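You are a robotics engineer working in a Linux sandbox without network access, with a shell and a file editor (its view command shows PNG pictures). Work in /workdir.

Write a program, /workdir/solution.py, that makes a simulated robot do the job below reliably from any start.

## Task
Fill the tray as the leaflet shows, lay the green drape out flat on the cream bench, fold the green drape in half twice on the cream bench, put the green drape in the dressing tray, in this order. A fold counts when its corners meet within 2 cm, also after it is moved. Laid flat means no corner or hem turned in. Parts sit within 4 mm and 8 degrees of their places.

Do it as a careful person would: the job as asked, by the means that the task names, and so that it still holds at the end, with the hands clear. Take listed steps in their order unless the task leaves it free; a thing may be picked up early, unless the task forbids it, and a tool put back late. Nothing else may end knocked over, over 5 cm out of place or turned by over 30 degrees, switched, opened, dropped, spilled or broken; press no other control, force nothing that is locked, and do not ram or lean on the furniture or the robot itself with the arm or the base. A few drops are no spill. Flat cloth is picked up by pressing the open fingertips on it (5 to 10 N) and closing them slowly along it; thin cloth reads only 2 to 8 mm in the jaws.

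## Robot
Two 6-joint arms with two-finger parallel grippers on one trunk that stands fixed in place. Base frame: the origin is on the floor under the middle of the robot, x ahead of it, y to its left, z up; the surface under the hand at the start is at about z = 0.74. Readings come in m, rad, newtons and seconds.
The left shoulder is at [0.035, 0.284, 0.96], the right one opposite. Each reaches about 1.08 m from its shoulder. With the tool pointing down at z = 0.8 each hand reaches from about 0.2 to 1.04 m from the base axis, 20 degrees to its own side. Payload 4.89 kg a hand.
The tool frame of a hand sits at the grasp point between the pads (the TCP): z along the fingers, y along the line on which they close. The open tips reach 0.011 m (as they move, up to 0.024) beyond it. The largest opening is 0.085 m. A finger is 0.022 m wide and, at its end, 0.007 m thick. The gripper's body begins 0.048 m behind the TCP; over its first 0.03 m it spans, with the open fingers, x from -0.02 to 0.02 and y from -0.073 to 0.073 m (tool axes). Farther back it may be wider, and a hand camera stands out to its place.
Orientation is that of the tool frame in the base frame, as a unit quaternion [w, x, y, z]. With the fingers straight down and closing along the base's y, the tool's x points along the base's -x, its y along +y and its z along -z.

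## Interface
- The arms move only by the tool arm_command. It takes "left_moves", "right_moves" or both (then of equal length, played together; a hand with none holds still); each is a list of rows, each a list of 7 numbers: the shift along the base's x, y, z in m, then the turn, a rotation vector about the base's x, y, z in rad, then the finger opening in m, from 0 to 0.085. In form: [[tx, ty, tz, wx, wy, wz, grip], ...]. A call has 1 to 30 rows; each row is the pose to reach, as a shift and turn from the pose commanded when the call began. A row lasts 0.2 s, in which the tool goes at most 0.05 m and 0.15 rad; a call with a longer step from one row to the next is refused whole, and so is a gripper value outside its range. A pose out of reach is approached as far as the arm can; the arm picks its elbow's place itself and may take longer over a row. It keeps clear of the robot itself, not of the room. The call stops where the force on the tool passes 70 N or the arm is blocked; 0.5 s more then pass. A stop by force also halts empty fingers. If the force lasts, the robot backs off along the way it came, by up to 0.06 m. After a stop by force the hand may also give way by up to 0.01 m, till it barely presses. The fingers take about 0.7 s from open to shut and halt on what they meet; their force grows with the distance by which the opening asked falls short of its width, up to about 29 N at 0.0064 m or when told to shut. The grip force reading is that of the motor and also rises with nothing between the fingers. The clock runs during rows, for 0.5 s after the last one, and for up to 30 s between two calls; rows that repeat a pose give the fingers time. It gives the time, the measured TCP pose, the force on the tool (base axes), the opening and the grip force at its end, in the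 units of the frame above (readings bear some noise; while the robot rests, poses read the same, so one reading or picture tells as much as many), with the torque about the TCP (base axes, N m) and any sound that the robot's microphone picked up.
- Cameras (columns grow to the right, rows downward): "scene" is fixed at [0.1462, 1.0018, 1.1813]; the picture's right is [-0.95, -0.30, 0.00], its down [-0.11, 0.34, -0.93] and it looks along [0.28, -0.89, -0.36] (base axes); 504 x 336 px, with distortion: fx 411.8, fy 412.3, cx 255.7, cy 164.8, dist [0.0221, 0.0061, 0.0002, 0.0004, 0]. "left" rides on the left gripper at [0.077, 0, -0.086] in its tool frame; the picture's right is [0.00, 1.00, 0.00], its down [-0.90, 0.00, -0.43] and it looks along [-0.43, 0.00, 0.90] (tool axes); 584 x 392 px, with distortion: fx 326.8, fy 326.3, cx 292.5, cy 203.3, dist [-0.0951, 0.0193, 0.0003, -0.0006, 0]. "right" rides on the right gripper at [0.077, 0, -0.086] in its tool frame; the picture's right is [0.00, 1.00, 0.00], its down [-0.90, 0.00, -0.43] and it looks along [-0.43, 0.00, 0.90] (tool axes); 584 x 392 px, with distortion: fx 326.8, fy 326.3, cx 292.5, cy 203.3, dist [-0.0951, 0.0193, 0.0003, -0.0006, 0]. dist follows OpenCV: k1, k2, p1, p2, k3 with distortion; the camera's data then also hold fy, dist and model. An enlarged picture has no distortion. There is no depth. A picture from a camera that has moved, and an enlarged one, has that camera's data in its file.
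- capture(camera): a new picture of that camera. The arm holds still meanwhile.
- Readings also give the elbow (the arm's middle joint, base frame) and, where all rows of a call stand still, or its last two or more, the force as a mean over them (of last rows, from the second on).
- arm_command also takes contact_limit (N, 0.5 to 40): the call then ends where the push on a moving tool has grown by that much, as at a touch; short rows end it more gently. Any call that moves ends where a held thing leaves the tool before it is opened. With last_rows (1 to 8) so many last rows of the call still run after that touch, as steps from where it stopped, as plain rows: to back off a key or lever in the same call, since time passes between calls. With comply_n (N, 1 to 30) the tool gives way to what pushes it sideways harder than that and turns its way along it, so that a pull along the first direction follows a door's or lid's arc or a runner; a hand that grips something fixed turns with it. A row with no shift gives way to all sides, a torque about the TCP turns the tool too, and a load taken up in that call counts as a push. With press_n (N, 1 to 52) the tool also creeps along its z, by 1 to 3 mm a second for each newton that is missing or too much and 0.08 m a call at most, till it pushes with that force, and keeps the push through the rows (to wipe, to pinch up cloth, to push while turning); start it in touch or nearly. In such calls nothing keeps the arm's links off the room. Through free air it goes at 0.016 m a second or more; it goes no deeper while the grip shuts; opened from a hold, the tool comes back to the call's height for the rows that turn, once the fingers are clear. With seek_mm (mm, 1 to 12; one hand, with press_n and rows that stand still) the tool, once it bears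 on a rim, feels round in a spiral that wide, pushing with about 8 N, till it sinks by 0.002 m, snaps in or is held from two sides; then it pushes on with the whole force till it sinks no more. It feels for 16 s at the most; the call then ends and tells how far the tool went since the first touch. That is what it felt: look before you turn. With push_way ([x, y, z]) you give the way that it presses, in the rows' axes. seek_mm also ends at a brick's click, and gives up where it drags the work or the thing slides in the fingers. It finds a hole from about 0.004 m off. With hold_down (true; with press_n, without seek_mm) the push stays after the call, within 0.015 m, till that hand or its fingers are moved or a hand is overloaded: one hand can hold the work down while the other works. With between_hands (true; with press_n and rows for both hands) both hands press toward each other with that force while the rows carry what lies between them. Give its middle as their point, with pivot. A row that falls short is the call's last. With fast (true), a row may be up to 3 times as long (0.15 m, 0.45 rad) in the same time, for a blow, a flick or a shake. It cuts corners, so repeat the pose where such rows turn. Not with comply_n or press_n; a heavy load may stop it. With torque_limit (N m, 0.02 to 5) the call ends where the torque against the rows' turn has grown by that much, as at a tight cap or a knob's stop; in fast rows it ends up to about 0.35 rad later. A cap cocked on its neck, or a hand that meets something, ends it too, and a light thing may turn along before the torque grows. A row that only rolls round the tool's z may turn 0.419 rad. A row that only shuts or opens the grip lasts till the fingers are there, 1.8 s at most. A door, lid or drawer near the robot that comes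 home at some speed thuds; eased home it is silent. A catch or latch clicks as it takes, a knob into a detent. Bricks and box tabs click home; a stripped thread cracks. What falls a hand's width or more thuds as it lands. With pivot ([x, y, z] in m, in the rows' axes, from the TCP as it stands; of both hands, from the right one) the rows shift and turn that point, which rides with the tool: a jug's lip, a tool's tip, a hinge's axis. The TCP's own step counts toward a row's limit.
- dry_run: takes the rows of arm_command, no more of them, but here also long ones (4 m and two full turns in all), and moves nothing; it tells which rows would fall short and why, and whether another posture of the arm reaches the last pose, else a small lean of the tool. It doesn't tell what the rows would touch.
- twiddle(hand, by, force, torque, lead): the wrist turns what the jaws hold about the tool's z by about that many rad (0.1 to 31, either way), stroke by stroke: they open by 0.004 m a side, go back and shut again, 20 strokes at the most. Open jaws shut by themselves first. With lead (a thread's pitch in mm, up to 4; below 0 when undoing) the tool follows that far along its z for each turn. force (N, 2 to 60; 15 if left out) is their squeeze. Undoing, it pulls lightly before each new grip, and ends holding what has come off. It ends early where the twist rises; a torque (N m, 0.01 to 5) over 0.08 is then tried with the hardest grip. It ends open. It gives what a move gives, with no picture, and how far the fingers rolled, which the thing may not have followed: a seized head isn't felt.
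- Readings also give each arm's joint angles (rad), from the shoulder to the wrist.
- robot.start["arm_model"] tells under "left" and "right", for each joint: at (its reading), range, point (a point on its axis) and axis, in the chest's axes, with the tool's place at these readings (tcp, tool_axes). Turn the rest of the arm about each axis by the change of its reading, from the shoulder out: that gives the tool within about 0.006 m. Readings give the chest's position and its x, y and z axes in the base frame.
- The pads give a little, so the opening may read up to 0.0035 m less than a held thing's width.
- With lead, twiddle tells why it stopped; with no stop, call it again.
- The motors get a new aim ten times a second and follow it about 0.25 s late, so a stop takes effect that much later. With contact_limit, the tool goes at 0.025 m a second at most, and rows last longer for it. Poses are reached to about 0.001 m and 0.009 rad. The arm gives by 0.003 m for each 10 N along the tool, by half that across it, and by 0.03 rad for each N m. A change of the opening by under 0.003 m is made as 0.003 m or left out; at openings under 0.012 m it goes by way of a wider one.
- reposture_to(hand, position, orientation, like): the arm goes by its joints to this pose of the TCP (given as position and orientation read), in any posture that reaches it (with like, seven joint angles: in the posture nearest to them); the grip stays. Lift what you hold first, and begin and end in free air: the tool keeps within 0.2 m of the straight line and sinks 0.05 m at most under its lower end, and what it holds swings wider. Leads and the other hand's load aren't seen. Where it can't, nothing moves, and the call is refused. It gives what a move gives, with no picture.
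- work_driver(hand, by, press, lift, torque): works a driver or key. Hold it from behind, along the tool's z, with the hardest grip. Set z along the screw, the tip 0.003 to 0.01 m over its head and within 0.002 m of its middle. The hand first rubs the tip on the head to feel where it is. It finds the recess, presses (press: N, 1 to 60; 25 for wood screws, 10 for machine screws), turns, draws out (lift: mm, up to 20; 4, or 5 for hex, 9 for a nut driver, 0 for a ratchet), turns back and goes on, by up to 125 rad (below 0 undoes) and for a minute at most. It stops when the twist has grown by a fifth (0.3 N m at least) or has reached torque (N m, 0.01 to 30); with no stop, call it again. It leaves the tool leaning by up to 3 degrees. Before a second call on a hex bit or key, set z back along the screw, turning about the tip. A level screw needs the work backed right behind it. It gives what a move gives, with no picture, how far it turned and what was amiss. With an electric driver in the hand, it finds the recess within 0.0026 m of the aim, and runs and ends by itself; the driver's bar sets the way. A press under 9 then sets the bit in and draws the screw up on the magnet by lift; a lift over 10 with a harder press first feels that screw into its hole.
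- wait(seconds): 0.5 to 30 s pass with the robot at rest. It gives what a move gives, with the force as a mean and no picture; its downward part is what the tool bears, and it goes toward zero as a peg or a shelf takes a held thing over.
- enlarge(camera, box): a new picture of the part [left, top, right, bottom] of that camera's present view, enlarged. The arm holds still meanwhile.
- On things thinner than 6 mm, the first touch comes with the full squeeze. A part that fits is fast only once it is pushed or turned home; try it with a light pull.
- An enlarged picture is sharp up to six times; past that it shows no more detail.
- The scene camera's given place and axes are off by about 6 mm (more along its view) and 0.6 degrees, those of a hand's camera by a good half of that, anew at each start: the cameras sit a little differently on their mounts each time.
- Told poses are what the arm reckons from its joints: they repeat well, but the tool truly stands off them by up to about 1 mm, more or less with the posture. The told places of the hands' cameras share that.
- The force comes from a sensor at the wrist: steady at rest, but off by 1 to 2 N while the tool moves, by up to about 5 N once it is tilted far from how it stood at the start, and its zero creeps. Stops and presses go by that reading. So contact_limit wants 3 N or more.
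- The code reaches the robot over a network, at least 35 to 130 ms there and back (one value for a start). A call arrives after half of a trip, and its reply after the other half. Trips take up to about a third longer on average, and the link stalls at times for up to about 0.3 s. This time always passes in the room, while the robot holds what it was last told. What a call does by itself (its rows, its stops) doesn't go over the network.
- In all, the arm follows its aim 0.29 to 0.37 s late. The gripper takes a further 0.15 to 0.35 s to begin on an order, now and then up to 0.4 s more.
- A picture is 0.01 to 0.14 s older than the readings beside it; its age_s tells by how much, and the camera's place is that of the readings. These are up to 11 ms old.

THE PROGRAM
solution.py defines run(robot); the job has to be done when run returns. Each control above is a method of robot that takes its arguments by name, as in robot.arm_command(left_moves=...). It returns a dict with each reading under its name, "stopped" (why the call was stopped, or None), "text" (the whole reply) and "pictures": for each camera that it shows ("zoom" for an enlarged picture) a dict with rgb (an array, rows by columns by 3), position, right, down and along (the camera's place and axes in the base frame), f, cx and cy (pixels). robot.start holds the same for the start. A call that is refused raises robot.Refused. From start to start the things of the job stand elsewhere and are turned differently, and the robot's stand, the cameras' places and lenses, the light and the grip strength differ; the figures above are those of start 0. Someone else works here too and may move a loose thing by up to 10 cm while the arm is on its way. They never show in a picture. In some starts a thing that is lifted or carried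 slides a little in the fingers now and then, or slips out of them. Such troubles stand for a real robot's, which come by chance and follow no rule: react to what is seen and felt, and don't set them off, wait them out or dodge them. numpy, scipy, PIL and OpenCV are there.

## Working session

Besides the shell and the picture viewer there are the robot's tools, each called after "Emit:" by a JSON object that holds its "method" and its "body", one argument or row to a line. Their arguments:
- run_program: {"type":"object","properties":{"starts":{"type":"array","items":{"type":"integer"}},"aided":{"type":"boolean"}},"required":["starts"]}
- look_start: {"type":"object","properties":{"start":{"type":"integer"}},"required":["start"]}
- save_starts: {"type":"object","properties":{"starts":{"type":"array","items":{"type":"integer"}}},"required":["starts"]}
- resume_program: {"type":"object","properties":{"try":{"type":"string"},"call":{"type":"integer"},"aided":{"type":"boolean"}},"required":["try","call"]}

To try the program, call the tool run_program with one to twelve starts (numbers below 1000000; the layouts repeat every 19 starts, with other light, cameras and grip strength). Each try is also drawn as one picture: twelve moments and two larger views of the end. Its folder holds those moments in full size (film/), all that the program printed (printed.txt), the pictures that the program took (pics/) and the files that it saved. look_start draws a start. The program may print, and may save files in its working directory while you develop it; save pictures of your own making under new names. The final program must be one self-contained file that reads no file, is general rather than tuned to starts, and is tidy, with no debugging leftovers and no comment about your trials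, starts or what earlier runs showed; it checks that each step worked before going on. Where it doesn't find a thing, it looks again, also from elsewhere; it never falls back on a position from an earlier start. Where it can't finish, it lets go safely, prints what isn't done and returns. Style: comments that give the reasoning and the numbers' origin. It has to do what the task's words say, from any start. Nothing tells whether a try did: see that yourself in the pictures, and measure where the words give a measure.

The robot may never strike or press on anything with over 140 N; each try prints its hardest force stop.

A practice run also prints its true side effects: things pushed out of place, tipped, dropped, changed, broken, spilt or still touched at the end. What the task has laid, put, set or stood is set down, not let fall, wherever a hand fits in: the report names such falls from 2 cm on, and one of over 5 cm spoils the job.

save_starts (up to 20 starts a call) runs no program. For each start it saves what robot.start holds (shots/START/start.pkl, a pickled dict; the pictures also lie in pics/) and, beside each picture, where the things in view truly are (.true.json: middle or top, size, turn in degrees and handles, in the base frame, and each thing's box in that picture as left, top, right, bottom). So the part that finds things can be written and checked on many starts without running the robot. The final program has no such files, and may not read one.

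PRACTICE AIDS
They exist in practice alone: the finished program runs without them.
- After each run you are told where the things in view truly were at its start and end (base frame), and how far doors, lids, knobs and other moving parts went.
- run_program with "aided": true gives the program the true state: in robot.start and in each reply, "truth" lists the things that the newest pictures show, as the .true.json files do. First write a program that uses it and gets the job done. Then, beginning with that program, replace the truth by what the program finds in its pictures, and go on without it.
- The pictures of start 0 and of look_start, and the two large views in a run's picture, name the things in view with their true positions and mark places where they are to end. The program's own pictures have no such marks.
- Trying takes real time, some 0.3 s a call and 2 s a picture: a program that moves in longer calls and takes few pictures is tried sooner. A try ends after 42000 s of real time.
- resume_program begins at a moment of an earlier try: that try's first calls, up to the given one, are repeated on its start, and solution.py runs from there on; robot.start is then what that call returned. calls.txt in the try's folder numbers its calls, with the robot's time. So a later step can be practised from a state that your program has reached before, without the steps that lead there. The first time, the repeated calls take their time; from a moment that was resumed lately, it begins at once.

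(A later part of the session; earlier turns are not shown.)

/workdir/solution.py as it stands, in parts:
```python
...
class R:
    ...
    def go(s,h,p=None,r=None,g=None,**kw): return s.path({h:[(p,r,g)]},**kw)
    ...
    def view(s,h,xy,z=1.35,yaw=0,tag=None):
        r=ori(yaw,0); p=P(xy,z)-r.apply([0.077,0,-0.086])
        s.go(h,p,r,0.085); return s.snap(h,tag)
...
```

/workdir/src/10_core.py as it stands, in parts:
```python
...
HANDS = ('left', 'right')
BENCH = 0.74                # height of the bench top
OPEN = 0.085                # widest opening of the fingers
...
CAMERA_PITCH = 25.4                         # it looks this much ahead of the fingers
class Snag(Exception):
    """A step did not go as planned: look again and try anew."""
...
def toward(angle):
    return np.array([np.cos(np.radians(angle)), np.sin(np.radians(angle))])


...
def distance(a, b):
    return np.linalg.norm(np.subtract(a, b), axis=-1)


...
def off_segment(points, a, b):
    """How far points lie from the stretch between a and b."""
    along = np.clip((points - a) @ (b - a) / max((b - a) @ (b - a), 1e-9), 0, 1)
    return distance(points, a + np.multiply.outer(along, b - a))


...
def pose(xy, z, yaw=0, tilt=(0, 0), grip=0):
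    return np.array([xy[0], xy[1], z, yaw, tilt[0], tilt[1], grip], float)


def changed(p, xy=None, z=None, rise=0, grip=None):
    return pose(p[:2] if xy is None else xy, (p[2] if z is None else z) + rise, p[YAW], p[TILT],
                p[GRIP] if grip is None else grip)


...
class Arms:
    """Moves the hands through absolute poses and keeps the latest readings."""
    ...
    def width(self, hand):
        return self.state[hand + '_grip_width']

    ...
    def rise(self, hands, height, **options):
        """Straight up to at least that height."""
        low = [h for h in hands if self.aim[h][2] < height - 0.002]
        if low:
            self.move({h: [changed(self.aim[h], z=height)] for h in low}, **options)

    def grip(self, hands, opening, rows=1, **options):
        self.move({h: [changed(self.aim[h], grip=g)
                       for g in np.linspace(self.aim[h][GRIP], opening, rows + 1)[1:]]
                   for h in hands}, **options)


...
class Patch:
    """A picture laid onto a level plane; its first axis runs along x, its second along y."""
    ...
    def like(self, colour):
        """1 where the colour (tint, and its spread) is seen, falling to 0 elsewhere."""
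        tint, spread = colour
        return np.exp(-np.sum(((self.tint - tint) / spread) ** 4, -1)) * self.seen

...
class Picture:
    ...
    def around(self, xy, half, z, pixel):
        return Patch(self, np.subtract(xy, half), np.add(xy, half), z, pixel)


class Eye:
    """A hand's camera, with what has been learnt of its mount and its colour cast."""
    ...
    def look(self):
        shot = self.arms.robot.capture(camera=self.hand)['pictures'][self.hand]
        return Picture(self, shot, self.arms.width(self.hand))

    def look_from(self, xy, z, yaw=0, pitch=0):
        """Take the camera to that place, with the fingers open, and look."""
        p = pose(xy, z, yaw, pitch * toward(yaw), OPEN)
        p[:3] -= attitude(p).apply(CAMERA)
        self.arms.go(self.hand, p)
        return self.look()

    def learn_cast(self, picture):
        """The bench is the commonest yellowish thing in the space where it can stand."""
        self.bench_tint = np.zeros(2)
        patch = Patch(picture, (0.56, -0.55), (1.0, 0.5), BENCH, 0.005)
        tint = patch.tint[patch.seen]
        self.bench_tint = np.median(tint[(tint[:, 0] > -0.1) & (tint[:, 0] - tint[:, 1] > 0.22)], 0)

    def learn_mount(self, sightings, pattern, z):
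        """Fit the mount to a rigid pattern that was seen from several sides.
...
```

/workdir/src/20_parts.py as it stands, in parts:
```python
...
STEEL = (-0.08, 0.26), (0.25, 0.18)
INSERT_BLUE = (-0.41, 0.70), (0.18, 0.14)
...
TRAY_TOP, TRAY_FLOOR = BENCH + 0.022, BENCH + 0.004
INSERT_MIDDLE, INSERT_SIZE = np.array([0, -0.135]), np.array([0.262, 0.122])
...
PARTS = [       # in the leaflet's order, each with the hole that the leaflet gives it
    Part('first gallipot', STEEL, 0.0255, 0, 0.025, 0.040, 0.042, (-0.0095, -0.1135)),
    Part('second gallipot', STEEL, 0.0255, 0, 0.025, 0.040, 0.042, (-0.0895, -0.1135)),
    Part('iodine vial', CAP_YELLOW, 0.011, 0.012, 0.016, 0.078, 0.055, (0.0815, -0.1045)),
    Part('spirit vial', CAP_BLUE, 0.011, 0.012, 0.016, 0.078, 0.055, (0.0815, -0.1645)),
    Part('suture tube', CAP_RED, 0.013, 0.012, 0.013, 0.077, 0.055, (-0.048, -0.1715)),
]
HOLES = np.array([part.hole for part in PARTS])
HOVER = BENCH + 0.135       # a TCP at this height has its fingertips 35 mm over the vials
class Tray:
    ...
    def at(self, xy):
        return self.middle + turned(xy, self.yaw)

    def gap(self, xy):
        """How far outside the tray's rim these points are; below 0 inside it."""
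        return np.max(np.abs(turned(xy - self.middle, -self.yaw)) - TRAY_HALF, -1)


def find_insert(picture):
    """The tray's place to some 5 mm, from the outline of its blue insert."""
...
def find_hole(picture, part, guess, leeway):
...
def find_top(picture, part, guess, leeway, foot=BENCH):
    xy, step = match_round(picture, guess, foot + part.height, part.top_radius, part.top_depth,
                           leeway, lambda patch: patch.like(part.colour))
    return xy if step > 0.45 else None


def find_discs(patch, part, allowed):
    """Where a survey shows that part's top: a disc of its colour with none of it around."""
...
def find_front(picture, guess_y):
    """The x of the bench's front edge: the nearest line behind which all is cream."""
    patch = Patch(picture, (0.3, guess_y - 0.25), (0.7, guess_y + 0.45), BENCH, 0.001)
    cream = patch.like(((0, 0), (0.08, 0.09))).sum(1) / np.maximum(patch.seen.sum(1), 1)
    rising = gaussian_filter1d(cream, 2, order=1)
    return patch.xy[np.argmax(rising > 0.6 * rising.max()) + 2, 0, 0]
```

```bash
cd /workdir; sed -i 's/(-0.0095, -0.1135)/(-0.008, -0.112)/; s/(-0.0895, -0.1135)/(-0.088, -0.112)/; s/(0.0815, -0.1045)/(0.082, -0.105)/; s/(0.0815, -0.1645)/(0.082, -0.165)/; s/(-0.048, -0.1715)/(-0.048, -0.172)/' src/20_parts.py; cat >> dev/t6.py <<'E'
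                    if q.colour!=STEEL:
                        pa=p.around(g,.024,BENCH+q.height,.002); print('   u',pa.tint[2:20,12,0].round(2).tolist(),'\n   v',pa.tint[2:20,12,1].round(2).tolist())
E
python3 dev/t6.py | grep -v "^0[01][079] \|^012" | sed 's/\([0-9]\.[0-9][0-9]\)[0-9]*/\1/g'
```

```text
[ 0.04 -0.20]
(array([-6.96e-08, -1.00e-03]), 0.0)
(array([-0.00, -0.00]), 0.0)
fit [0.65  0.28] -0.27 [ 0.24 -0.1  -0.09] [ 0.2 -1.   1. ] 0.37
[[-0.0, 0.4], [-0.0, 1.0], [0.3, 0.1], [-0.0, 0.1], [0.6, 0.4]]
[[0.3, 0.1], [-0.0, 0.7], [0.3, -0.5], [-0.3, -0.2], [-0.6, 1.3]]
[[-0.0, 0.4], [0.3, 0.7], [-0.0, 0.1], [-0.3, 0.1], [-0.3, -0.2]]
front -0.00
second gallipot [array([2.5, 1. ]), array([4. , 1.5])]
iodine vial [array([ 3. , -1.5])]
spirit vial []
suture tube [array([2. , 2.5])]
018_right.png second gallipot [-0.   0.6] 0.83
035_right.png second gallipot [0.9 0.6] 0.74
052_right.png iodine vial [-0.6  0.6] 0.81
   u [0.45, 0.41, 0.14, 0.14, 0.17, 0.16, 0.16, 0.16, 0.16, 0.16, 0.16, 0.17, 0.16, 0.16, 0.16, 0.14, -0.02, -0.08] 
   v [-0.1, -0.47, -0.85, -0.99, -1.1, -1.0, -1.01, -1.03, -1.04, -0.99, -0.98, -1.03, -1.02, -1.02, -1.04, -0.83, 0.07, 0.2]
069_right.png spirit vial [5.1 0.3] 0.45
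   u [-0.1, -0.11, -0.27, -0.36, -0.44, -0.59, -0.61, -0.62, -0.61, -0.61, -0.61, -0.58, -0.59, -0.63, -0.59, -0.57, -0.2, -0.01] 
   v [0.25, 0.25, 0.49, 0.6, 0.64, 0.72, 0.7, 0.7, 0.72, 0.71, 0.71, 0.7, 0.71, 0.71, 0.7, 0.7, 0.39, 0.03]
086_right.png suture tube [-0.3  0.6] 0.59
   u [-0.07, -0.05, 0.51, 0.69, 0.79, 0.96, 0.96, 0.96, 0.96, 0.94, 0.97, 0.95, 0.94, 0.92, 0.95, 0.92, 0.81, 0.09] 
   v [-0.09, -0.12, -0.07, 0.06, 0.11, 0.1, 0.07, 0.09, 0.09, 0.09, 0.09, 0.1, 0.08, 0.09, 0.08, 0.08, 0.06, 0.02]
[ 0.11 -0.27]
(array([-0.01, -0.00]), 0.0)
(array([-0.00, -0.00]), 0.0)
fit [ 0.28 -0.17] -0.08 [ 0.55 -0.19  0.01] [ 2.4  0.4 -1.4] 0.31
[[-0.0, -0.5], [0.3, -0.2], [-0.0, -0.5], [-0.3, -0.5], [0.9, -0.5]]
[[0.3, -0.8], [0.3, -0.5], [-0.0, -0.5], [-0.3, -0.5], [-0.6, 1.0]]
[[-0.0, 0.1], [-0.0, 0.4], [-0.0, 0.4], [-0.0, 0.4], [-0.3, -0.2]]
front -0.00
second gallipot [array([4. , 2.5]), array([2.5, 0.5])]
iodine vial [array([-0. ,  0.5])]
spirit vial [array([1., 2.])]
suture tube [array([1., 1.])]
018_right.png second gallipot [0.3 0.3] 0.8
036_right.png second gallipot [ 0.6 -0.3] 0.81
054_right.png iodine vial [-0.6 -0.3] 0.78
   u [0.41, 0.37, 0.15, 0.16, 0.16, 0.16, 0.16, 0.16, 0.16, 0.16, 0.16, 0.15, 0.16, 0.17, 0.17, 0.15, 0.05, 0.01] 
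   v [-0.07, -0.51, -0.79, -0.97, -1.06, -1.03, -1.04, -1.03, -1.02, -1.01, -1.01, -1.0, -1.0, -0.98, -0.98, -0.78, -0.19, -0.06]
074_right.png spirit vial [ 4.2 -0.6] 0.44
   u [-0.1, -0.13, -0.41, -0.36, -0.44, -0.59, -0.6, -0.62, -0.59, -0.6, -0.61, -0.6, -0.62, -0.62, -0.6, -0.34, -0.01, 0.01] 
   v [0.23, 0.27, 0.63, 0.6, 0.65, 0.7, 0.71, 0.7, 0.71, 0.7, 0.71, 0.7, 0.7, 0.7, 0.7, 0.55, 0.04, -0.03]
092_right.png suture tube [-0.6 -0.3] 0.55
   u [-0.07, -0.05, 0.47, 0.74, 0.89, 0.97, 0.96, 0.94, 0.94, 0.94, 0.94, 0.95, 0.94, 0.97, 0.96, 0.93, 0.76, 0.08] 
   v [0.01, -0.02, -0.07, 0.02, 0.07, 0.07, 0.07, 0.06, 0.05, 0.05, 0.07, 0.06, 0.04, 0.05, 0.05, 0.05, 0.0, -0.02]
```

```bash
cd /workdir; sed -i 's/^CAP_BLUE = .*/CAP_BLUE = (-0.62, 0.72), (0.32, 0.25)/; s/^CAP_RED = .*/CAP_RED = (0.95, 0.05), (0.45, 0.25)/' src/20_parts.py; python3 dev/t6.py | grep  "vial\|tube" | sed 's/\([0-9]\.[0-9][0-9]\)[0-9]*/\1/g'
cat > src/30_fill.py <<'E'


class Bench:
    """The robot at its work place: the arms, their cameras, and where bench and tray are."""

    def __init__(self, robot):
        self.arms = Arms(robot)
        self.eyes = {hand: Eye(self.arms, hand) for hand in HANDS}
        self.tray = None
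        self.front = None

    def park(self, hand):
        """Out of the other hand's way and view."""
        self.arms.rise([hand], HOVER)
        place = (0.5, 0.55) if hand == 'left' else (0.5, -0.25)
        self.arms.go(hand, pose(place, 1.05, grip=OPEN))

    def find_tray(self):
        self.arms.rise(['right'], HOVER)
        eye = self.eyes['right']
        for place in ((0.5, -0.33), (0.4, -0.2), (0.4, -0.5), (0.62, -0.33)):
            picture = eye.look_from(place, 1.3)
            if self.front is None:
                eye.learn_cast(picture)
            self.tray = find_insert(picture)
            if self.tray:
                return picture
        raise Snag('the tray is not to be seen')

    def learn_right_camera(self, overview):
        """The holes leave 1 mm of play, less than the camera is off: fit it to those holes."""
        eye, sightings = self.eyes['right'], []
        pictures = [eye.look_from(self.tray.at(INSERT_MIDDLE) - 0.11 * toward(yaw), 1.016, yaw)
                    for yaw in (-80, 0, 90)]
        for picture in pictures + [overview]:
            holes = [find_hole(picture, part, self.tray.at(part.hole), 0.018) for part in PARTS]
            which = [i for i, hole in enumerate(holes) if hole is not None]
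            if len(which) >= 3:
                sightings.append((picture, which, np.array([holes[i] for i in which])))
        if len(sightings) < 3:
            raise Snag('the holes of the insert are not to be seen')
        self.tray = Tray(*eye.learn_mount(sightings, HOLES, TRAY_TOP))
        for picture, which, _ in sightings:
            i = which[0]
            hole = find_hole(picture, PARTS[i], self.tray.at(HOLES[i]), 0.018)
            if hole is None or distance(hole, self.tray.at(HOLES[i])) > 0.003:
                eye.mount = np.zeros(6)
                raise Snag('the views of the tray disagree')

    def survey(self, shift=(0, 0)):
        """A picture straight down on the tray and the strip of bench around it."""
        self.arms.rise(['right'], HOVER)
        place = self.tray.middle + [-0.07, 0.05] + shift
        return self.eyes['right'].look_from(place, 1.28, pitch=-CAMERA_PITCH)

    def get_bearings(self):
        self.park('left')
        self.learn_right_camera(self.find_tray())
        self.front = find_front(self.survey(), self.tray.middle[1])


class Filler:
    """Puts the five parts into the insert with the right hand."""

    def __init__(self, bench):
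        self.bench, self.arms, self.eye = bench, bench.arms, bench.eyes['right']
        self.placed = []
        self.others = []        # (xy, top height) of what stands about, from the latest survey

    def standing(self, picture, part):
        tray, front = self.bench.tray, self.bench.front
        # The leaflet, which pictures the same parts, begins 0.43 behind the front edge.
        patch = Patch(picture, (front - 0.04, tray.middle[1] - 0.42),
                      (front + 0.42, tray.middle[1] + 0.6), BENCH + part.height, 0.0015)
        x = patch.xy[..., 0]
        return find_discs(patch, part, (tray.gap(patch.xy) > 0) & (x > front) & (x < front + 0.39))

    def locate(self, part):
        for shift in ((0, 0), (0.1, 0.15), (0.1, -0.15)):
            picture = self.bench.survey(shift)
            found = self.standing(picture, part)
            if found:
                self.others = [(xy, BENCH + kind.height) for kind in PARTS[1:]
                               for xy in self.standing(picture, kind) if distance(xy, found[0]) > 0.02]
                self.others += [(self.bench.tray.at(p.hole), TRAY_FLOOR + p.height) for p in self.placed]
                return found[0]
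        raise Snag(f'the {part.name} is not to be seen')

    def roomiest_yaw(self, xy):
        """The yaw at which the open fingers keep clear of the rim and of other parts."""
        def room(yaw):
            fingers = xy + np.outer([-0.05, 0.05], toward(yaw + 90))
            gaps = [distance(fingers, other).min() - 0.025 for other, _ in self.others]
            return min(0.025, np.abs(self.bench.tray.gap(fingers)).min(), *gaps)
        return max((0, 30, -30, 60, -60, 90), key=room)

    def pick(self, part, xy):
        hover = pose(xy, HOVER, self.roomiest_yaw(xy), grip=2 * part.radius + 0.024)
        for _ in range(3):
            self.arms.go('right', changed(hover, xy))
            seen = find_top(self.eye.look(), part, xy, 0.025)
            if seen is None:
                raise Snag(f'the {part.name} is not where it was')
            xy, error = seen, distance(seen, xy)
            if error < 0.006:
                break
        if self.arms.go('right', changed(hover, xy, rise=-0.01), changed(hover, xy, BENCH + part.grasp),
                        step=0.02, contact_limit=8):
            raise Snag(f'something is in the way at the {part.name}')
        self.arms.grip(['right'], 0)
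        if abs(self.arms.width('right') - 2 * part.radius) > 0.0035:
            self.let_go(part)
            raise Snag(f'the fingers missed the {part.name}')

    def carry(self, part, xy):
        """To that place, 2 cm over whatever is on the way and no higher, in case it slips."""
        start = self.arms.aim['right']
        tops = [top for other, top in self.others if off_segment(other, start[:2], xy) < 0.07]
        z = max(tops + [TRAY_TOP]) + 0.02 + part.grasp
        self.arms.go('right', changed(start, z=max(z, start[2])), pose(xy, z), hold=part.radius)

    def lower(self, part, xy, ground):
        """Down till it touches; gives how far its foot then is over the ground."""
        self.arms.go('right', pose(xy, ground + part.grasp - 0.004), step=0.005, contact_limit=5,
                     hold=part.radius)
        return self.arms.aim['right'][2] - part.grasp - ground

    def let_go(self, part):
        self.arms.grip(['right'], 2 * part.radius + 0.016)
        self.arms.rise(['right'], HOVER)

    def insert(self, part):
        """Gives the hole's place, or None if the part could not be got into it."""
        hole = self.bench.tray.at(part.hole)
        # From a little beyond the hole the camera sees it past the part's foot.
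        self.carry(part, hole + [0.045 if part.colour == STEEL else 0.03, 0])
        hole = find_hole(self.eye.look(), part, hole, 0.01)
        if hole is None:
            return None
        above = self.arms.aim['right']
        self.arms.go('right', changed(above, hole), pose(hole, TRAY_TOP + part.grasp + 0.015),
                     step=0.03, hold=part.radius)
        if self.lower(part, hole, TRAY_FLOOR) > 0.008:
            self.arms.go('right', *[self.arms.aim['right']] * 3, press_n=10, seek_mm=4, hold=part.radius)
            if self.arms.aim['right'][2] - part.grasp > TRAY_TOP - 0.004:
                return None
        return hole

    def seated(self, picture, part, hole):
        patch = picture.around(hole, part.top_radius, TRAY_FLOOR + part.height, 0.0005)
        top = (distance(patch.xy, hole) < part.top_radius - 0.003) & patch.seen
        return top.any() and (patch.like(part.colour) - patch.like(INSERT_BLUE))[top].mean() > 0.45

    def place(self, part):
        home = self.locate(part)
        self.pick(part, home)
        hole = self.insert(part)
        if hole is None:
            self.carry(part, home)
            self.lower(part, home, BENCH)
            self.let_go(part)
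            self.bench.find_tray()
            raise Snag(f'the {part.name} did not go into its hole')
        self.let_go(part)
        if not self.seated(self.eye.look_from(hole - [0.077, 0], 1.0), part, hole):
            raise Snag(f'the {part.name} does not sit in its hole')
        self.placed.append(part)
E
cat > src/90_run.py <<'E'


def persist(step, tries, *args):
    for _ in range(tries):
        try:
            return step(*args)
        except Snag as snag:
            print('Trying again:', snag)
    raise GiveUp


def run(robot):
    bench = Bench(robot)
    persist(bench.get_bearings, 3)
    filler = Filler(bench)
    for part in PARTS:
        try:
            persist(filler.place, 2, part)
        except GiveUp:
            print('gave up', part.name)
    bench.survey()
E
cat > dev/probe.py <<'E'


# ================= dev probe (not part of the final program)
import time as _time
_T0=_time.time(); _TR={}
def _truth(name): return [t for t in _TR.get('last',[]) if name in t['name']]
def _wrap(cls,name,after=None,before=None):
    f=getattr(cls,name)
    def g(self,*a,**k):
        if before: before(self,*a,**k)
        r=f(self,*a,**k)
        if after: after(self,r,*a,**k)
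        return r
    setattr(cls,name,g)
class _Spy:
    def __init__(s,r): s._r=r; s.n=0; s.start=r.start; s.Refused=r.Refused; _TR['last']=r.start.get('truth',[]); _TR['spy']=s; s.t=0
    def __getattr__(s,k):
        f=getattr(s._r,k)
        def g(**a):
            o=f(**a); s.n+=1; s.t=o.get('time',s.t)
            if k=='capture' and 'truth' in o: _TR['last']=o['truth']
            if k=='arm_command' and o['stopped'] and 'as much as' not in o['stopped']: log('STOP',o['stopped'][:110],o['left_grip_width'],o['right_grip_width'])
            if k=='arm_command' and 'out of reach' in o['text']: log('SHORT',[l[:230] for l in o['text'].split('\n') if 'out of reach' in l])
            if k=='dry_run' and 'short' in o['text']: log('dry',o['text'][:130])
            return o
        return g
def log(*a):
    with open('log.txt','a') as f: print('[%d %.0fs]'%(_TR['spy'].n,_TR['spy'].t),*a,file=f)
_print=print
def print(*a): _print('[%d]'%_TR['spy'].n,*a); log(*a)
_run=run
def run(robot):
    try: _run(_Spy(robot))
    finally: print('END t',_TR['spy'].t,'real',int(_time.time()-_T0))
mm=lambda v:np.round(np.array(v,float)*1000,1).tolist()
def _near(name,xy):
    T=_truth(name.split()[1 if 'pot' in name else 0]); return min(T,key=lambda t:distance(t['centre'][:2],xy)) if T else None
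def _a(s,r): log('tray',s.tray.middle.round(4),round(s.tray.yaw,2),'front',round(s.front,3),'mount',np.degrees(s.eyes['right'].mount[:3]).round(2),mm(s.eyes['right'].mount[3:]))
_wrap(Bench,'get_bearings',_a)
def _a(s,r,part,xy):
    p=s.arms.state['right_position']; t=_near(part.name,p[:2]); log('picked',part.name,'err',t and mm(p[:2]-t['centre'][:2]),s.arms.width('right'),'yaw',s.arms.aim['right'][3].round())
_wrap(Filler,'pick',_a)
_wrap(Filler,'lower',lambda s,r,part,xy,g:log('lowered',mm(r),'off',mm(s.arms.state['right_position'][:2]-xy),'vs tray',mm(xy-s.bench.tray.at(part.hole))))
def _a(s,r,pic,part,hole):
    t=_near(part.name,hole); log('seated',r,t and (mm(t['centre'][:2]-hole),t['centre'][2],t['tilt']))
_wrap(Filler,'seated',_a)
E
cat > dev/build.sh <<'E'
#!/bin/bash
# build.sh [extra dev files]: solution.py = src/*.py + extras
cd /workdir; cat src/*.py "$@" > solution.py; python3 -c "import ast;ast.parse(open('solution.py').read())"
E
chmod +x dev/build.sh; dev/build.sh dev/probe.py
```

```text
iodine vial [array([ 3. , -1.5])]
spirit vial [array([3. , 1.5])]
suture tube [array([2. , 2.5])]
052_right.png iodine vial [-0.6  0.6] 0.81
069_right.png spirit vial [0.3 0.3] 0.76
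086_right.png suture tube [0.3 0.3] 0.68
iodine vial [array([-0. ,  0.5])]
spirit vial [array([1., 2.])]
suture tube [array([1., 1.])]
054_right.png iodine vial [-0.6 -0.3] 0.78
074_right.png spirit vial [-0.9 -0.3] 0.75
092_right.png suture tube [-0.  -0.6] 0.65
```

Emit:
{"method": "run_program", "body": {
  "starts": [19,20,21,22,24,25,26,30,31,32,33,34],
  "aided": true
}}

```text
start 19: the program crashed; ended at 19 s after 11 calls; force stops 0; side effects: none; picture: runs/025_start19/film.png
truly, at the start (base frame, m): steel gallipot middle [0.43, -0.166, 0.76], turned 42.0 degrees; steel gallipot middle [0.464, -0.307, 0.76], turned -86.0 degrees; small iodine vial middle [0.644, -0.007, 0.779], turned -84.0 degrees; small spirit vial middle [0.484, -0.41, 0.779], turned 13.0 degrees; capped suture tube middle [0.47, -0.565, 0.778], turned -139.0 degrees; green drape middle [0.643, 0.198, 0.761], its own corners [[0.613, 0.203, 0.741], [0.556, 0.103, 0.741], [0.687, 0.202, 0.741], [0.689, 0.344, 0.741]], 22% lying open; cream bench top [0.773, -0.079, 0.74], turned -90.0 degrees; dressing tray top [0.673, -0.264, 0.744], turned -90.0 degrees; dressing tray middle [0.673, -0.324, 0.751], turned -90.0 degrees
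truly, at the end (base frame, m): steel gallipot middle [0.43, -0.166, 0.76], turned 42.0 degrees; steel gallipot middle [0.464, -0.307, 0.76], turned -86.0 degrees; small iodine vial middle [0.644, -0.007, 0.779], turned -84.0 degrees; small spirit vial middle [0.484, -0.41, 0.779], turned 13.0 degrees; capped suture tube middle [0.47, -0.565, 0.778], turned -139.0 degrees; green drape middle [0.643, 0.198, 0.761], its own corners [[0.613, 0.203, 0.741], [0.556, 0.103, 0.741], [0.687, 0.202, 0.741], [0.689, 0.344, 0.741]], 22% lying open; cream bench top [0.773, -0.079, 0.74], turned -90.0 degrees; dressing tray top [0.673, -0.264, 0.744], turned -90.0 degrees; folded teal scrub top middle [0.628, 0.756, 0.769], turned -89.0 degrees; folded teal scrub top middle [0.624, 0.746, 0.749], turned -91.0 degrees; dressing tray middle [0.673, -0.324, 0.751], turned -90.0 degrees
[11] END t 18.9 real 37
Traceback (most recent call last):
  File "solution.py", line 684, in run
    try: _run(_Spy(robot))
         ~~~~^^^^^^^^^^^^^
  File "solution.py", line 644, in run
    persist(bench.get_bearings, 3)
    ~~~~~~~^^^^^^^^^^^^^^^^^^^^^^^
  File "solution.py", line 636, in persist
    return step(*args)
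  File "solution.py", line 663, in g
    if after: after(self,r,*a,**k)
              ~~~~~^^^^^^^^^^^^^^^
  File "solution.py", line 689, in _a
    def _a(s,r): log('tray',s.tray.middle.round(4),round(s.tray.yaw,2),'front',round(s.front,3),'mount',np.degrees(s.eyes['right'].mount[:3]).round(2),mm(s.eyes['right'].mount[3:]))
                 ~~~^^^^^^^^^^^^^^^^^^^^^^^^^^^^^^^^^^^^^^^^^^^^^^^^^^^^^^^^^^^^^^^^^^^^^^^^^^^^^^^^^^^^^^^^^^^^^^^^^^^^^^^^^^^^^^^^^^^^^^^^^^^^^^^^^^^^^^^^^^^^^^^^^^^^^^^^^^^^^^^^^
  File "solution.py", line 679, in log
    with open('log.txt','a') as f: print('[%d %.0fs]'%(_TR['spy'].n,_TR['spy'].t),*a,file=f)
                                   ~~~~~^^^^^^^^^^^^^^^^^^^^^^^^^^^^^^^^^^^^^^^^^^^^^^^^^^^^
TypeError: print() got an unexpected keyword argument 'file'

During handling of the above exception, another exception occurred:

Traceback (most recent call last):
  File "solution.py", line 685, in run
    finally: print('END t',_TR['spy'].t,'real',int(_time.time()-_T0))
             ~~~~~^^^^^^^^^^^^^^^^^^^^^^^^^^^^^^^^^^^^^^^^^^^^^^^^^^^
  File "solution.py", line 681, in print
    def print(*a): _print('[%d]'%_TR['spy'].n,*a); log(*a)
                                                   ~~~^^^^
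  File "solution.py", line 679, in log
    with open('log.txt','a') as f: print('[%d %.0fs]'%(_TR['spy'].n,_TR['spy'].t),*a,file=f)
                                   ~~~~~^^^^^^^^^^^^^^^^^^^^^^^^^^^^^^^^^^^^^^^^^^^^^^^^^^^^
TypeError: print() got an unexpected keyword argument 'file'

start 20: the program crashed; ended at 17 s after 11 calls; force stops 0; side effects: none; picture: runs/025_start20/film.png
truly, at the start (base frame, m): steel gallipot middle [0.472, -0.16, 0.76], turned 6.0 degrees; steel gallipot middle [0.632, -0.009, 0.76], turned 158.0 degrees; small iodine vial middle [0.533, -0.578, 0.779], turned 17.0 degrees; small spirit vial middle [0.481, -0.363, 0.779], turned 121.0 degrees; capped suture tube middle [0.463, -0.49, 0.778], turned -35.0 degrees; green drape middle [0.678, 0.186, 0.757], its own corners [[0.643, 0.194, 0.741], [0.578, 0.095, 0.741], [0.752, 0.19, 0.741], [0.732, 0.347, 0.741]], 30% lying open; cream bench top [0.773, -0.079, 0.74], turned -90.0 degrees; dressing tray top [0.673, -0.264, 0.744], turned -90.0 degrees; dressing tray middle [0.673, -0.324, 0.751], turned -90.0 degrees
truly, at the end (base frame, m): steel gallipot middle [0.472, -0.16, 0.76], turned 6.0 degrees; steel gallipot middle [0.632, -0.009, 0.76], turned 158.0 degrees; small iodine vial middle [0.533, -0.578, 0.779], turned 17.0 degrees; small spirit vial middle [0.481, -0.363, 0.779], turned 121.0 degrees; capped suture tube middle [0.463, -0.49, 0.778], turned -35.0 degrees; green drape middle [0.678, 0.186, 0.757], its own corners [[0.643, 0.194, 0.741], [0.578, 0.095, 0.741], [0.752, 0.19, 0.741], [0.732, 0.347, 0.741]], 30% lying open; cream bench top [0.773, -0.079, 0.74], turned -90.0 degrees; dressing tray top [0.673, -0.264, 0.744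], turned -90.0 degrees; folded teal scrub top middle [0.624, 0.746, 0.749], turned -91.0 degrees; dressing tray middle [0.673, -0.324, 0.751], turned -90.0 degrees
[11] END t 17.3 real 34
Traceback (most recent call last):
  File "solution.py", line 684, in run
    try: _run(_Spy(robot))
         ~~~~^^^^^^^^^^^^^
  File "solution.py", line 644, in run
    persist(bench.get_bearings, 3)
    ~~~~~~~^^^^^^^^^^^^^^^^^^^^^^^
  File "solution.py", line 636, in persist
    return step(*args)
  File "solution.py", line 663, in g
    if after: after(self,r,*a,**k)
              ~~~~~^^^^^^^^^^^^^^^
  File "solution.py", line 689, in _a
    def _a(s,r): log('tray',s.tray.middle.round(4),round(s.tray.yaw,2),'front',round(s.front,3),'mount',np.degrees(s.eyes['right'].mount[:3]).round(2),mm(s.eyes['right'].mount[3:]))
                 ~~~^^^^^^^^^^^^^^^^^^^^^^^^^^^^^^^^^^^^^^^^^^^^^^^^^^^^^^^^^^^^^^^^^^^^^^^^^^^^^^^^^^^^^^^^^^^^^^^^^^^^^^^^^^^^^^^^^^^^^^^^^^^^^^^^^^^^^^^^^^^^^^^^^^^^^^^^^^^^^^^^^
  File "solution.py", line 679, in log
    with open('log.txt','a') as f: print('[%d %.0fs]'%(_TR['spy'].n,_TR['spy'].t),*a,file=f)
                                   ~~~~~^^^^^^^^^^^^^^^^^^^^^^^^^^^^^^^^^^^^^^^^^^^^^^^^^^^^
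TypeError: print() got an unexpected keyword argument 'file'

During handling of the above exception, another exception occurred:

Traceback (most recent call last):
  File "solution.py", line 685, in run
    finally: print('END t',_TR['spy'].t,'real',int(_time.time()-_T0))
             ~~~~~^^^^^^^^^^^^^^^^^^^^^^^^^^^^^^^^^^^^^^^^^^^^^^^^^^^
  File "solution.py", line 681, in print
    def print(*a): _print('[%d]'%_TR['spy'].n,*a); log(*a)
                                                   ~~~^^^^
  File "solution.py", line 679, in log
    with open('log.txt','a') as f: print('[%d %.0fs]'%(_TR['spy'].n,_TR['spy'].t),*a,file=f)
                                   ~~~~~^^^^^^^^^^^^^^^^^^^^^^^^^^^^^^^^^^^^^^^^^^^^^^^^^^^^
TypeError: print() got an unexpected keyword argument 'file'

start 21: the program crashed; ended at 17 s after 11 calls; force stops 0; side effects: none; picture: runs/025_start21/film.png
truly, at the start (base frame, m): steel gallipot middle [0.68, 0.095, 0.76], turned 127.0 degrees; steel gallipot middle [0.565, -0.074, 0.76], turned 168.0 degrees; small iodine vial middle [0.527, -0.28, 0.779], turned 64.0 degrees; small spirit vial middle [0.542, -0.404, 0.779], turned -23.0 degrees; capped suture tube middle [0.663, -0.488, 0.778], turned 147.0 degrees; green drape middle [0.737, 0.256, 0.76], its own corners [[0.711, 0.276, 0.741], [0.632, 0.181, 0.741], [0.799, 0.254, 0.743], [0.828, 0.37, 0.741]], 24% lying open; cream bench top [0.873, 0.021, 0.74], turned -90.0 degrees; dressing tray top [0.773, -0.164, 0.744], turned -90.0 degrees; dressing tray middle [0.773, -0.224, 0.751], turned -90.0 degrees
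truly, at the end (base frame, m): steel gallipot middle [0.68, 0.095, 0.76], turned 127.0 degrees; steel gallipot middle [0.565, -0.074, 0.76], turned 168.0 degrees; small iodine vial middle [0.527, -0.28, 0.779], turned 64.0 degrees; small spirit vial middle [0.542, -0.404, 0.779], turned -23.0 degrees; capped suture tube middle [0.663, -0.488, 0.778], turned 147.0 degrees; green drape middle [0.737, 0.256, 0.76], its own corners [[0.711, 0.276, 0.741], [0.632, 0.181, 0.741], [0.799, 0.254, 0.743], [0.828, 0.37, 0.741]], 24% lying open; cream bench top [0.873, 0.021, 0.74], turned -90.0 degrees; dressing tray top [0.773, -0.164, 0.744], turned -90.0 degrees; dressing tray middle [0.773, -0.224, 0.751], turned -90.0 degrees
[11] END t 16.7 real 33
Traceback (most recent call last):
  File "solution.py", line 684, in run
    try: _run(_Spy(robot))
         ~~~~^^^^^^^^^^^^^
  File "solution.py", line 644, in run
    persist(bench.get_bearings, 3)
    ~~~~~~~^^^^^^^^^^^^^^^^^^^^^^^
  File "solution.py", line 636, in persist
    return step(*args)
  File "solution.py", line 663, in g
    if after: after(self,r,*a,**k)
              ~~~~~^^^^^^^^^^^^^^^
  File "solution.py", line 689, in _a
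    def _a(s,r): log('tray',s.tray.middle.round(4),round(s.tray.yaw,2),'front',round(s.front,3),'mount',np.degrees(s.eyes['right'].mount[:3]).round(2),mm(s.eyes['right'].mount[3:]))
                 ~~~^^^^^^^^^^^^^^^^^^^^^^^^^^^^^^^^^^^^^^^^^^^^^^^^^^^^^^^^^^^^^^^^^^^^^^^^^^^^^^^^^^^^^^^^^^^^^^^^^^^^^^^^^^^^^^^^^^^^^^^^^^^^^^^^^^^^^^^^^^^^^^^^^^^^^^^^^^^^^^^^^
  File "solution.py", line 679, in log
    with open('log.txt','a') as f: print('[%d %.0fs]'%(_TR['spy'].n,_TR['spy'].t),*a,file=f)
                                   ~~~~~^^^^^^^^^^^^^^^^^^^^^^^^^^^^^^^^^^^^^^^^^^^^^^^^^^^^
TypeError: print() got an unexpected keyword argument 'file'

During handling of the above exception, another exception occurred:

Traceback (most recent call last):
  File "solution.py", line 685, in run
    finally: print('END t',_TR['spy'].t,'real',int(_time.time()-_T0))
             ~~~~~^^^^^^^^^^^^^^^^^^^^^^^^^^^^^^^^^^^^^^^^^^^^^^^^^^^
  File "solution.py", line 681, in print
    def print(*a): _print('[%d]'%_TR['spy'].n,*a); log(*a)
                                                   ~~~^^^^
  File "solution.py", line 679, in log
    with open('log.txt','a') as f: print('[%d %.0fs]'%(_TR['spy'].n,_TR['spy'].t),*a,file=f)
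                                   ~~~~~^^^^^^^^^^^^^^^^^^^^^^^^^^^^^^^^^^^^^^^^^^^^^^^^^^^^
TypeError: print() got an unexpected keyword argument 'file'

start 22: the program crashed; ended at 18 s after 11 calls; force stops 0; side effects: none; picture: runs/025_start22/film.png
truly, at the start (base frame, m): steel gallipot middle [0.468, -0.236, 0.76], turned 76.0 degrees; steel gallipot middle [0.518, 0.091, 0.76], turned -18.0 degrees; small iodine vial middle [0.459, -0.097, 0.779], turned -156.0 degrees; small spirit vial middle [0.445, -0.309, 0.779], turned -91.0 degrees; capped suture tube middle [0.445, -0.388, 0.778], turned 128.0 degrees; green drape middle [0.756, 0.19, 0.758], its own corners [[0.719, 0.195, 0.741], [0.669, 0.096, 0.741], [0.821, 0.205, 0.744], [0.828, 0.335, 0.749]], 24% lying open; cream bench top [0.773, -0.029, 0.74], turned -90.0 degrees; dressing tray top [0.673, -0.214, 0.744], turned -90.0 degrees; dressing tray middle [0.673, -0.274, 0.751], turned -90.0 degrees; leaflet middle [0.97, -0.286, 0.873], turned -92.0 degrees
truly, at the end (base frame, m): steel gallipot middle [0.468, -0.236, 0.76], turned 76.0 degrees; steel gallipot middle [0.518, 0.091, 0.76], turned -18.0 degrees; small iodine vial middle [0.459, -0.097, 0.779], turned -156.0 degrees; small spirit vial middle [0.445, -0.309, 0.779], turned -91.0 degrees; capped suture tube middle [0.445, -0.388, 0.778], turned 128.0 degrees; green drape middle [0.756, 0.19, 0.758], its own corners [[0.719, 0.195, 0.741], [0.669, 0.096, 0.741], [0.821, 0.205, 0.744], [0.828, 0.335, 0.749]], 24% lying open; cream bench top [0.773, -0.029, 0.74], turned -90.0 degrees; dressing tray top [0.673, -0.214, 0.744], turned -90.0 degrees; folded teal scrub top middle [0.628, 0.806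, 0.769], turned -89.0 degrees; folded teal scrub top middle [0.624, 0.796, 0.749], turned -91.0 degrees; dressing tray middle [0.673, -0.274, 0.751], turned -90.0 degrees
[11] END t 17.6 real 33
Traceback (most recent call last):
  File "solution.py", line 684, in run
    try: _run(_Spy(robot))
         ~~~~^^^^^^^^^^^^^
  File "solution.py", line 644, in run
    persist(bench.get_bearings, 3)
    ~~~~~~~^^^^^^^^^^^^^^^^^^^^^^^
  File "solution.py", line 636, in persist
    return step(*args)
  File "solution.py", line 663, in g
    if after: after(self,r,*a,**k)
              ~~~~~^^^^^^^^^^^^^^^
  File "solution.py", line 689, in _a
    def _a(s,r): log('tray',s.tray.middle.round(4),round(s.tray.yaw,2),'front',round(s.front,3),'mount',np.degrees(s.eyes['right'].mount[:3]).round(2),mm(s.eyes['right'].mount[3:]))
                 ~~~^^^^^^^^^^^^^^^^^^^^^^^^^^^^^^^^^^^^^^^^^^^^^^^^^^^^^^^^^^^^^^^^^^^^^^^^^^^^^^^^^^^^^^^^^^^^^^^^^^^^^^^^^^^^^^^^^^^^^^^^^^^^^^^^^^^^^^^^^^^^^^^^^^^^^^^^^^^^^^^^^
  File "solution.py", line 679, in log
    with open('log.txt','a') as f: print('[%d %.0fs]'%(_TR['spy'].n,_TR['spy'].t),*a,file=f)
                                   ~~~~~^^^^^^^^^^^^^^^^^^^^^^^^^^^^^^^^^^^^^^^^^^^^^^^^^^^^
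TypeError: print() got an unexpected keyword argument 'file'

During handling of the above exception, another exception occurred:

Traceback (most recent call last):
  File "solution.py", line 685, in run
    finally: print('END t',_TR['spy'].t,'real',int(_time.time()-_T0))
             ~~~~~^^^^^^^^^^^^^^^^^^^^^^^^^^^^^^^^^^^^^^^^^^^^^^^^^^^
  File "solution.py", line 681, in print
    def print(*a): _print('[%d]'%_TR['spy'].n,*a); log(*a)
                                                   ~~~^^^^
  File "solution.py", line 679, in log
    with open('log.txt','a') as f: print('[%d %.0fs]'%(_TR['spy'].n,_TR['spy'].t),*a,file=f)
                                   ~~~~~^^^^^^^^^^^^^^^^^^^^^^^^^^^^^^^^^^^^^^^^^^^^^^^^^^^^
TypeError: print() got an unexpected keyword argument 'file'

start 24: the program crashed; ended at 18 s after 11 calls; force stops 0; side effects: none; picture: runs/025_start24/film.png
truly, at the start (base frame, m): steel gallipot middle [0.686, 0.055, 0.76], turned 71.0 degrees; steel gallipot middle [0.778, 0.013, 0.76], turned -133.0 degrees; small iodine vial middle [0.606, -0.401, 0.779], turned -44.0 degrees; small spirit vial middle [0.585, -0.138, 0.779], turned 14.0 degrees; capped suture tube middle [0.58, -0.229, 0.778], turned -174.0 degrees; green drape middle [0.86, 0.192, 0.759], its own corners [[0.828, 0.191, 0.741], [0.78, 0.088, 0.741], [0.897, 0.2, 0.741], [0.898, 0.336, 0.741]], 24% lying open; cream bench top [0.923, -0.029, 0.74], turned -90.0 degrees; dressing tray top [0.823, -0.214, 0.744], turned -90.0 degrees; dressing tray middle [0.823, -0.274, 0.751], turned -90.0 degrees
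truly, at the end (base frame, m): steel gallipot middle [0.686, 0.055, 0.76], turned 71.0 degrees; steel gallipot middle [0.778, 0.013, 0.76], turned -133.0 degrees; small iodine vial middle [0.606, -0.401, 0.779], turned -44.0 degrees; small spirit vial middle [0.585, -0.138, 0.779], turned 14.0 degrees; capped suture tube middle [0.58, -0.229, 0.778], turned -174.0 degrees; green drape middle [0.86, 0.192, 0.759], its own corners [[0.828, 0.191, 0.741], [0.78, 0.088, 0.741], [0.897, 0.2, 0.741], [0.898, 0.336, 0.741]], 24% lying open; cream bench top [0.923, -0.029, 0.74], turned -90.0 degrees; dressing tray top [0.823, -0.214, 0.744], turned -90.0 degrees; dressing tray middle [0.823, -0.274, 0.751], turned -90.0 degrees
[11] END t 17.6 real 37
Traceback (most recent call last):
  File "solution.py", line 684, in run
    try: _run(_Spy(robot))
         ~~~~^^^^^^^^^^^^^
  File "solution.py", line 644, in run
    persist(bench.get_bearings, 3)
    ~~~~~~~^^^^^^^^^^^^^^^^^^^^^^^
  File "solution.py", line 636, in persist
    return step(*args)
  File "solution.py", line 663, in g
    if after: after(self,r,*a,**k)
              ~~~~~^^^^^^^^^^^^^^^
  File "solution.py", line 689, in _a
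    def _a(s,r): log('tray',s.tray.middle.round(4),round(s.tray.yaw,2),'front',round(s.front,3),'mount',np.degrees(s.eyes['right'].mount[:3]).round(2),mm(s.eyes['right'].mount[3:]))
                 ~~~^^^^^^^^^^^^^^^^^^^^^^^^^^^^^^^^^^^^^^^^^^^^^^^^^^^^^^^^^^^^^^^^^^^^^^^^^^^^^^^^^^^^^^^^^^^^^^^^^^^^^^^^^^^^^^^^^^^^^^^^^^^^^^^^^^^^^^^^^^^^^^^^^^^^^^^^^^^^^^^^^
  File "solution.py", line 679, in log
    with open('log.txt','a') as f: print('[%d %.0fs]'%(_TR['spy'].n,_TR['spy'].t),*a,file=f)
                                   ~~~~~^^^^^^^^^^^^^^^^^^^^^^^^^^^^^^^^^^^^^^^^^^^^^^^^^^^^
TypeError: print() got an unexpected keyword argument 'file'

During handling of the above exception, another exception occurred:

Traceback (most recent call last):
  File "solution.py", line 685, in run
    finally: print('END t',_TR['spy'].t,'real',int(_time.time()-_T0))
             ~~~~~^^^^^^^^^^^^^^^^^^^^^^^^^^^^^^^^^^^^^^^^^^^^^^^^^^^
  File "solution.py", line 681, in print
    def print(*a): _print('[%d]'%_TR['spy'].n,*a); log(*a)
                                                   ~~~^^^^
  File "solution.py", line 679, in log
    with open('log.txt','a') as f: print('[%d %.0fs]'%(_TR['spy'].n,_TR['spy'].t),*a,file=f)
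                                   ~~~~~^^^^^^^^^^^^^^^^^^^^^^^^^^^^^^^^^^^^^^^^^^^^^^^^^^^^
TypeError: print() got an unexpected keyword argument 'file'

start 25: the program crashed; ended at 17 s after 11 calls; force stops 0; side effects: none; picture: runs/025_start25/film.png
truly, at the start (base frame, m): steel gallipot middle [0.425, 0.161, 0.76], turned -1.0 degrees; steel gallipot middle [0.411, -0.149, 0.76], turned 3.0 degrees; small iodine vial middle [0.563, -0.436, 0.779], turned -26.0 degrees; small spirit vial middle [0.545, 0.09, 0.779], turned 99.0 degrees; capped suture tube middle [0.42, -0.409, 0.778], turned 87.0 degrees; green drape middle [0.671, 0.283, 0.76], its own corners [[0.646, 0.302, 0.741], [0.572, 0.205, 0.741], [0.724, 0.28, 0.741], [0.749, 0.397, 0.741]], 23% lying open; cream bench top [0.723, 0.071, 0.74], turned -90.0 degrees; dressing tray top [0.623, -0.114, 0.744], turned -90.0 degrees; dressing tray middle [0.623, -0.174, 0.751], turned -90.0 degrees; leaflet middle [0.943, -0.166, 0.873], turned -96.0 degrees
truly, at the end (base frame, m): steel gallipot middle [0.425, 0.161, 0.76], turned -1.0 degrees; steel gallipot middle [0.411, -0.149, 0.76], turned 3.0 degrees; small iodine vial middle [0.563, -0.436, 0.779], turned -26.0 degrees; small spirit vial middle [0.545, 0.09, 0.779], turned 99.0 degrees; capped suture tube middle [0.42, -0.409, 0.778], turned 87.0 degrees; green drape middle [0.671, 0.283, 0.76], its own corners [[0.646, 0.302, 0.741], [0.572, 0.205, 0.741], [0.724, 0.28, 0.741], [0.749, 0.397, 0.741]], 23% lying open; cream bench top [0.723, 0.071, 0.74], turned -90.0 degrees; dressing tray top [0.623, -0.114, 0.744], turned -90.0 degrees; dressing tray middle [0.623, -0.174, 0.751], turned -90.0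 degrees
[11] END t 16.8 real 32
Traceback (most recent call last):
  File "solution.py", line 684, in run
    try: _run(_Spy(robot))
         ~~~~^^^^^^^^^^^^^
  File "solution.py", line 644, in run
    persist(bench.get_bearings, 3)
    ~~~~~~~^^^^^^^^^^^^^^^^^^^^^^^
  File "solution.py", line 636, in persist
    return step(*args)
  File "solution.py", line 663, in g
    if after: after(self,r,*a,**k)
              ~~~~~^^^^^^^^^^^^^^^
  File "solution.py", line 689, in _a
    def _a(s,r): log('tray',s.tray.middle.round(4),round(s.tray.yaw,2),'front',round(s.front,3),'mount',np.degrees(s.eyes['right'].mount[:3]).round(2),mm(s.eyes['right'].mount[3:]))
                 ~~~^^^^^^^^^^^^^^^^^^^^^^^^^^^^^^^^^^^^^^^^^^^^^^^^^^^^^^^^^^^^^^^^^^^^^^^^^^^^^^^^^^^^^^^^^^^^^^^^^^^^^^^^^^^^^^^^^^^^^^^^^^^^^^^^^^^^^^^^^^^^^^^^^^^^^^^^^^^^^^^^^
  File "solution.py", line 679, in log
    with open('log.txt','a') as f: print('[%d %.0fs]'%(_TR['spy'].n,_TR['spy'].t),*a,file=f)
                                   ~~~~~^^^^^^^^^^^^^^^^^^^^^^^^^^^^^^^^^^^^^^^^^^^^^^^^^^^^
TypeError: print() got an unexpected keyword argument 'file'

During handling of the above exception, another exception occurred:

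Traceback (most recent call last):
  File "solution.py", line 685, in run
    finally: print('END t',_TR['spy'].t,'real',int(_time.time()-_T0))
             ~~~~~^^^^^^^^^^^^^^^^^^^^^^^^^^^^^^^^^^^^^^^^^^^^^^^^^^^
  File "solution.py", line 681, in print
    def print(*a): _print('[%d]'%_TR['spy'].n,*a); log(*a)
                                                   ~~~^^^^
  File "solution.py", line 679, in log
    with open('log.txt','a') as f: print('[%d %.0fs]'%(_TR['spy'].n,_TR['spy'].t),*a,file=f)
                                   ~~~~~^^^^^^^^^^^^^^^^^^^^^^^^^^^^^^^^^^^^^^^^^^^^^^^^^^^^
TypeError: print() got an unexpected keyword argument 'file'

start 26: the program crashed; ended at 17 s after 11 calls; force stops 0; side effects: none; picture: runs/025_start26/film.png
truly, at the start (base frame, m): steel gallipot middle [0.612, 0.103, 0.76], turned -48.0 degrees; steel gallipot middle [0.642, 0.018, 0.76], turned -84.0 degrees; small iodine vial middle [0.625, -0.15, 0.779], turned -102.0 degrees; small spirit vial middle [0.6, -0.312, 0.779], turned -147.0 degrees; capped suture tube middle [0.594, -0.23, 0.778], turned 150.0 degrees; green drape middle [0.828, 0.314, 0.758], its own corners [[0.8, 0.34, 0.741], [0.72, 0.244, 0.741], [0.877, 0.313, 0.741], [0.908, 0.449, 0.741]], 26% lying open; cream bench top [0.923, 0.071, 0.74], turned -90.0 degrees; dressing tray top [0.823, -0.114, 0.744], turned -90.0 degrees; dressing tray middle [0.823, -0.174, 0.751], turned -90.0 degrees
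truly, at the end (base frame, m): steel gallipot middle [0.612, 0.103, 0.76], turned -48.0 degrees; steel gallipot middle [0.642, 0.018, 0.76], turned -84.0 degrees; small iodine vial middle [0.625, -0.15, 0.779], turned -102.0 degrees; small spirit vial middle [0.6, -0.312, 0.779], turned -147.0 degrees; capped suture tube middle [0.594, -0.23, 0.778], turned 150.0 degrees; green drape middle [0.828, 0.314, 0.758], its own corners [[0.8, 0.34, 0.741], [0.72, 0.244, 0.741], [0.877, 0.313, 0.741], [0.908, 0.449, 0.741]], 26% lying open; cream bench top [0.923, 0.071, 0.74], turned -90.0 degrees; dressing tray top [0.823, -0.114, 0.744], turned -90.0 degrees; dressing tray middle [0.823, -0.174, 0.751], turned -90.0 degrees
[11] END t 16.4 real 32
Traceback (most recent call last):
  File "solution.py", line 684, in run
    try: _run(_Spy(robot))
         ~~~~^^^^^^^^^^^^^
  File "solution.py", line 644, in run
    persist(bench.get_bearings, 3)
    ~~~~~~~^^^^^^^^^^^^^^^^^^^^^^^
  File "solution.py", line 636, in persist
    return step(*args)
  File "solution.py", line 663, in g
    if after: after(self,r,*a,**k)
              ~~~~~^^^^^^^^^^^^^^^
  File "solution.py", line 689, in _a
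    def _a(s,r): log('tray',s.tray.middle.round(4),round(s.tray.yaw,2),'front',round(s.front,3),'mount',np.degrees(s.eyes['right'].mount[:3]).round(2),mm(s.eyes['right'].mount[3:]))
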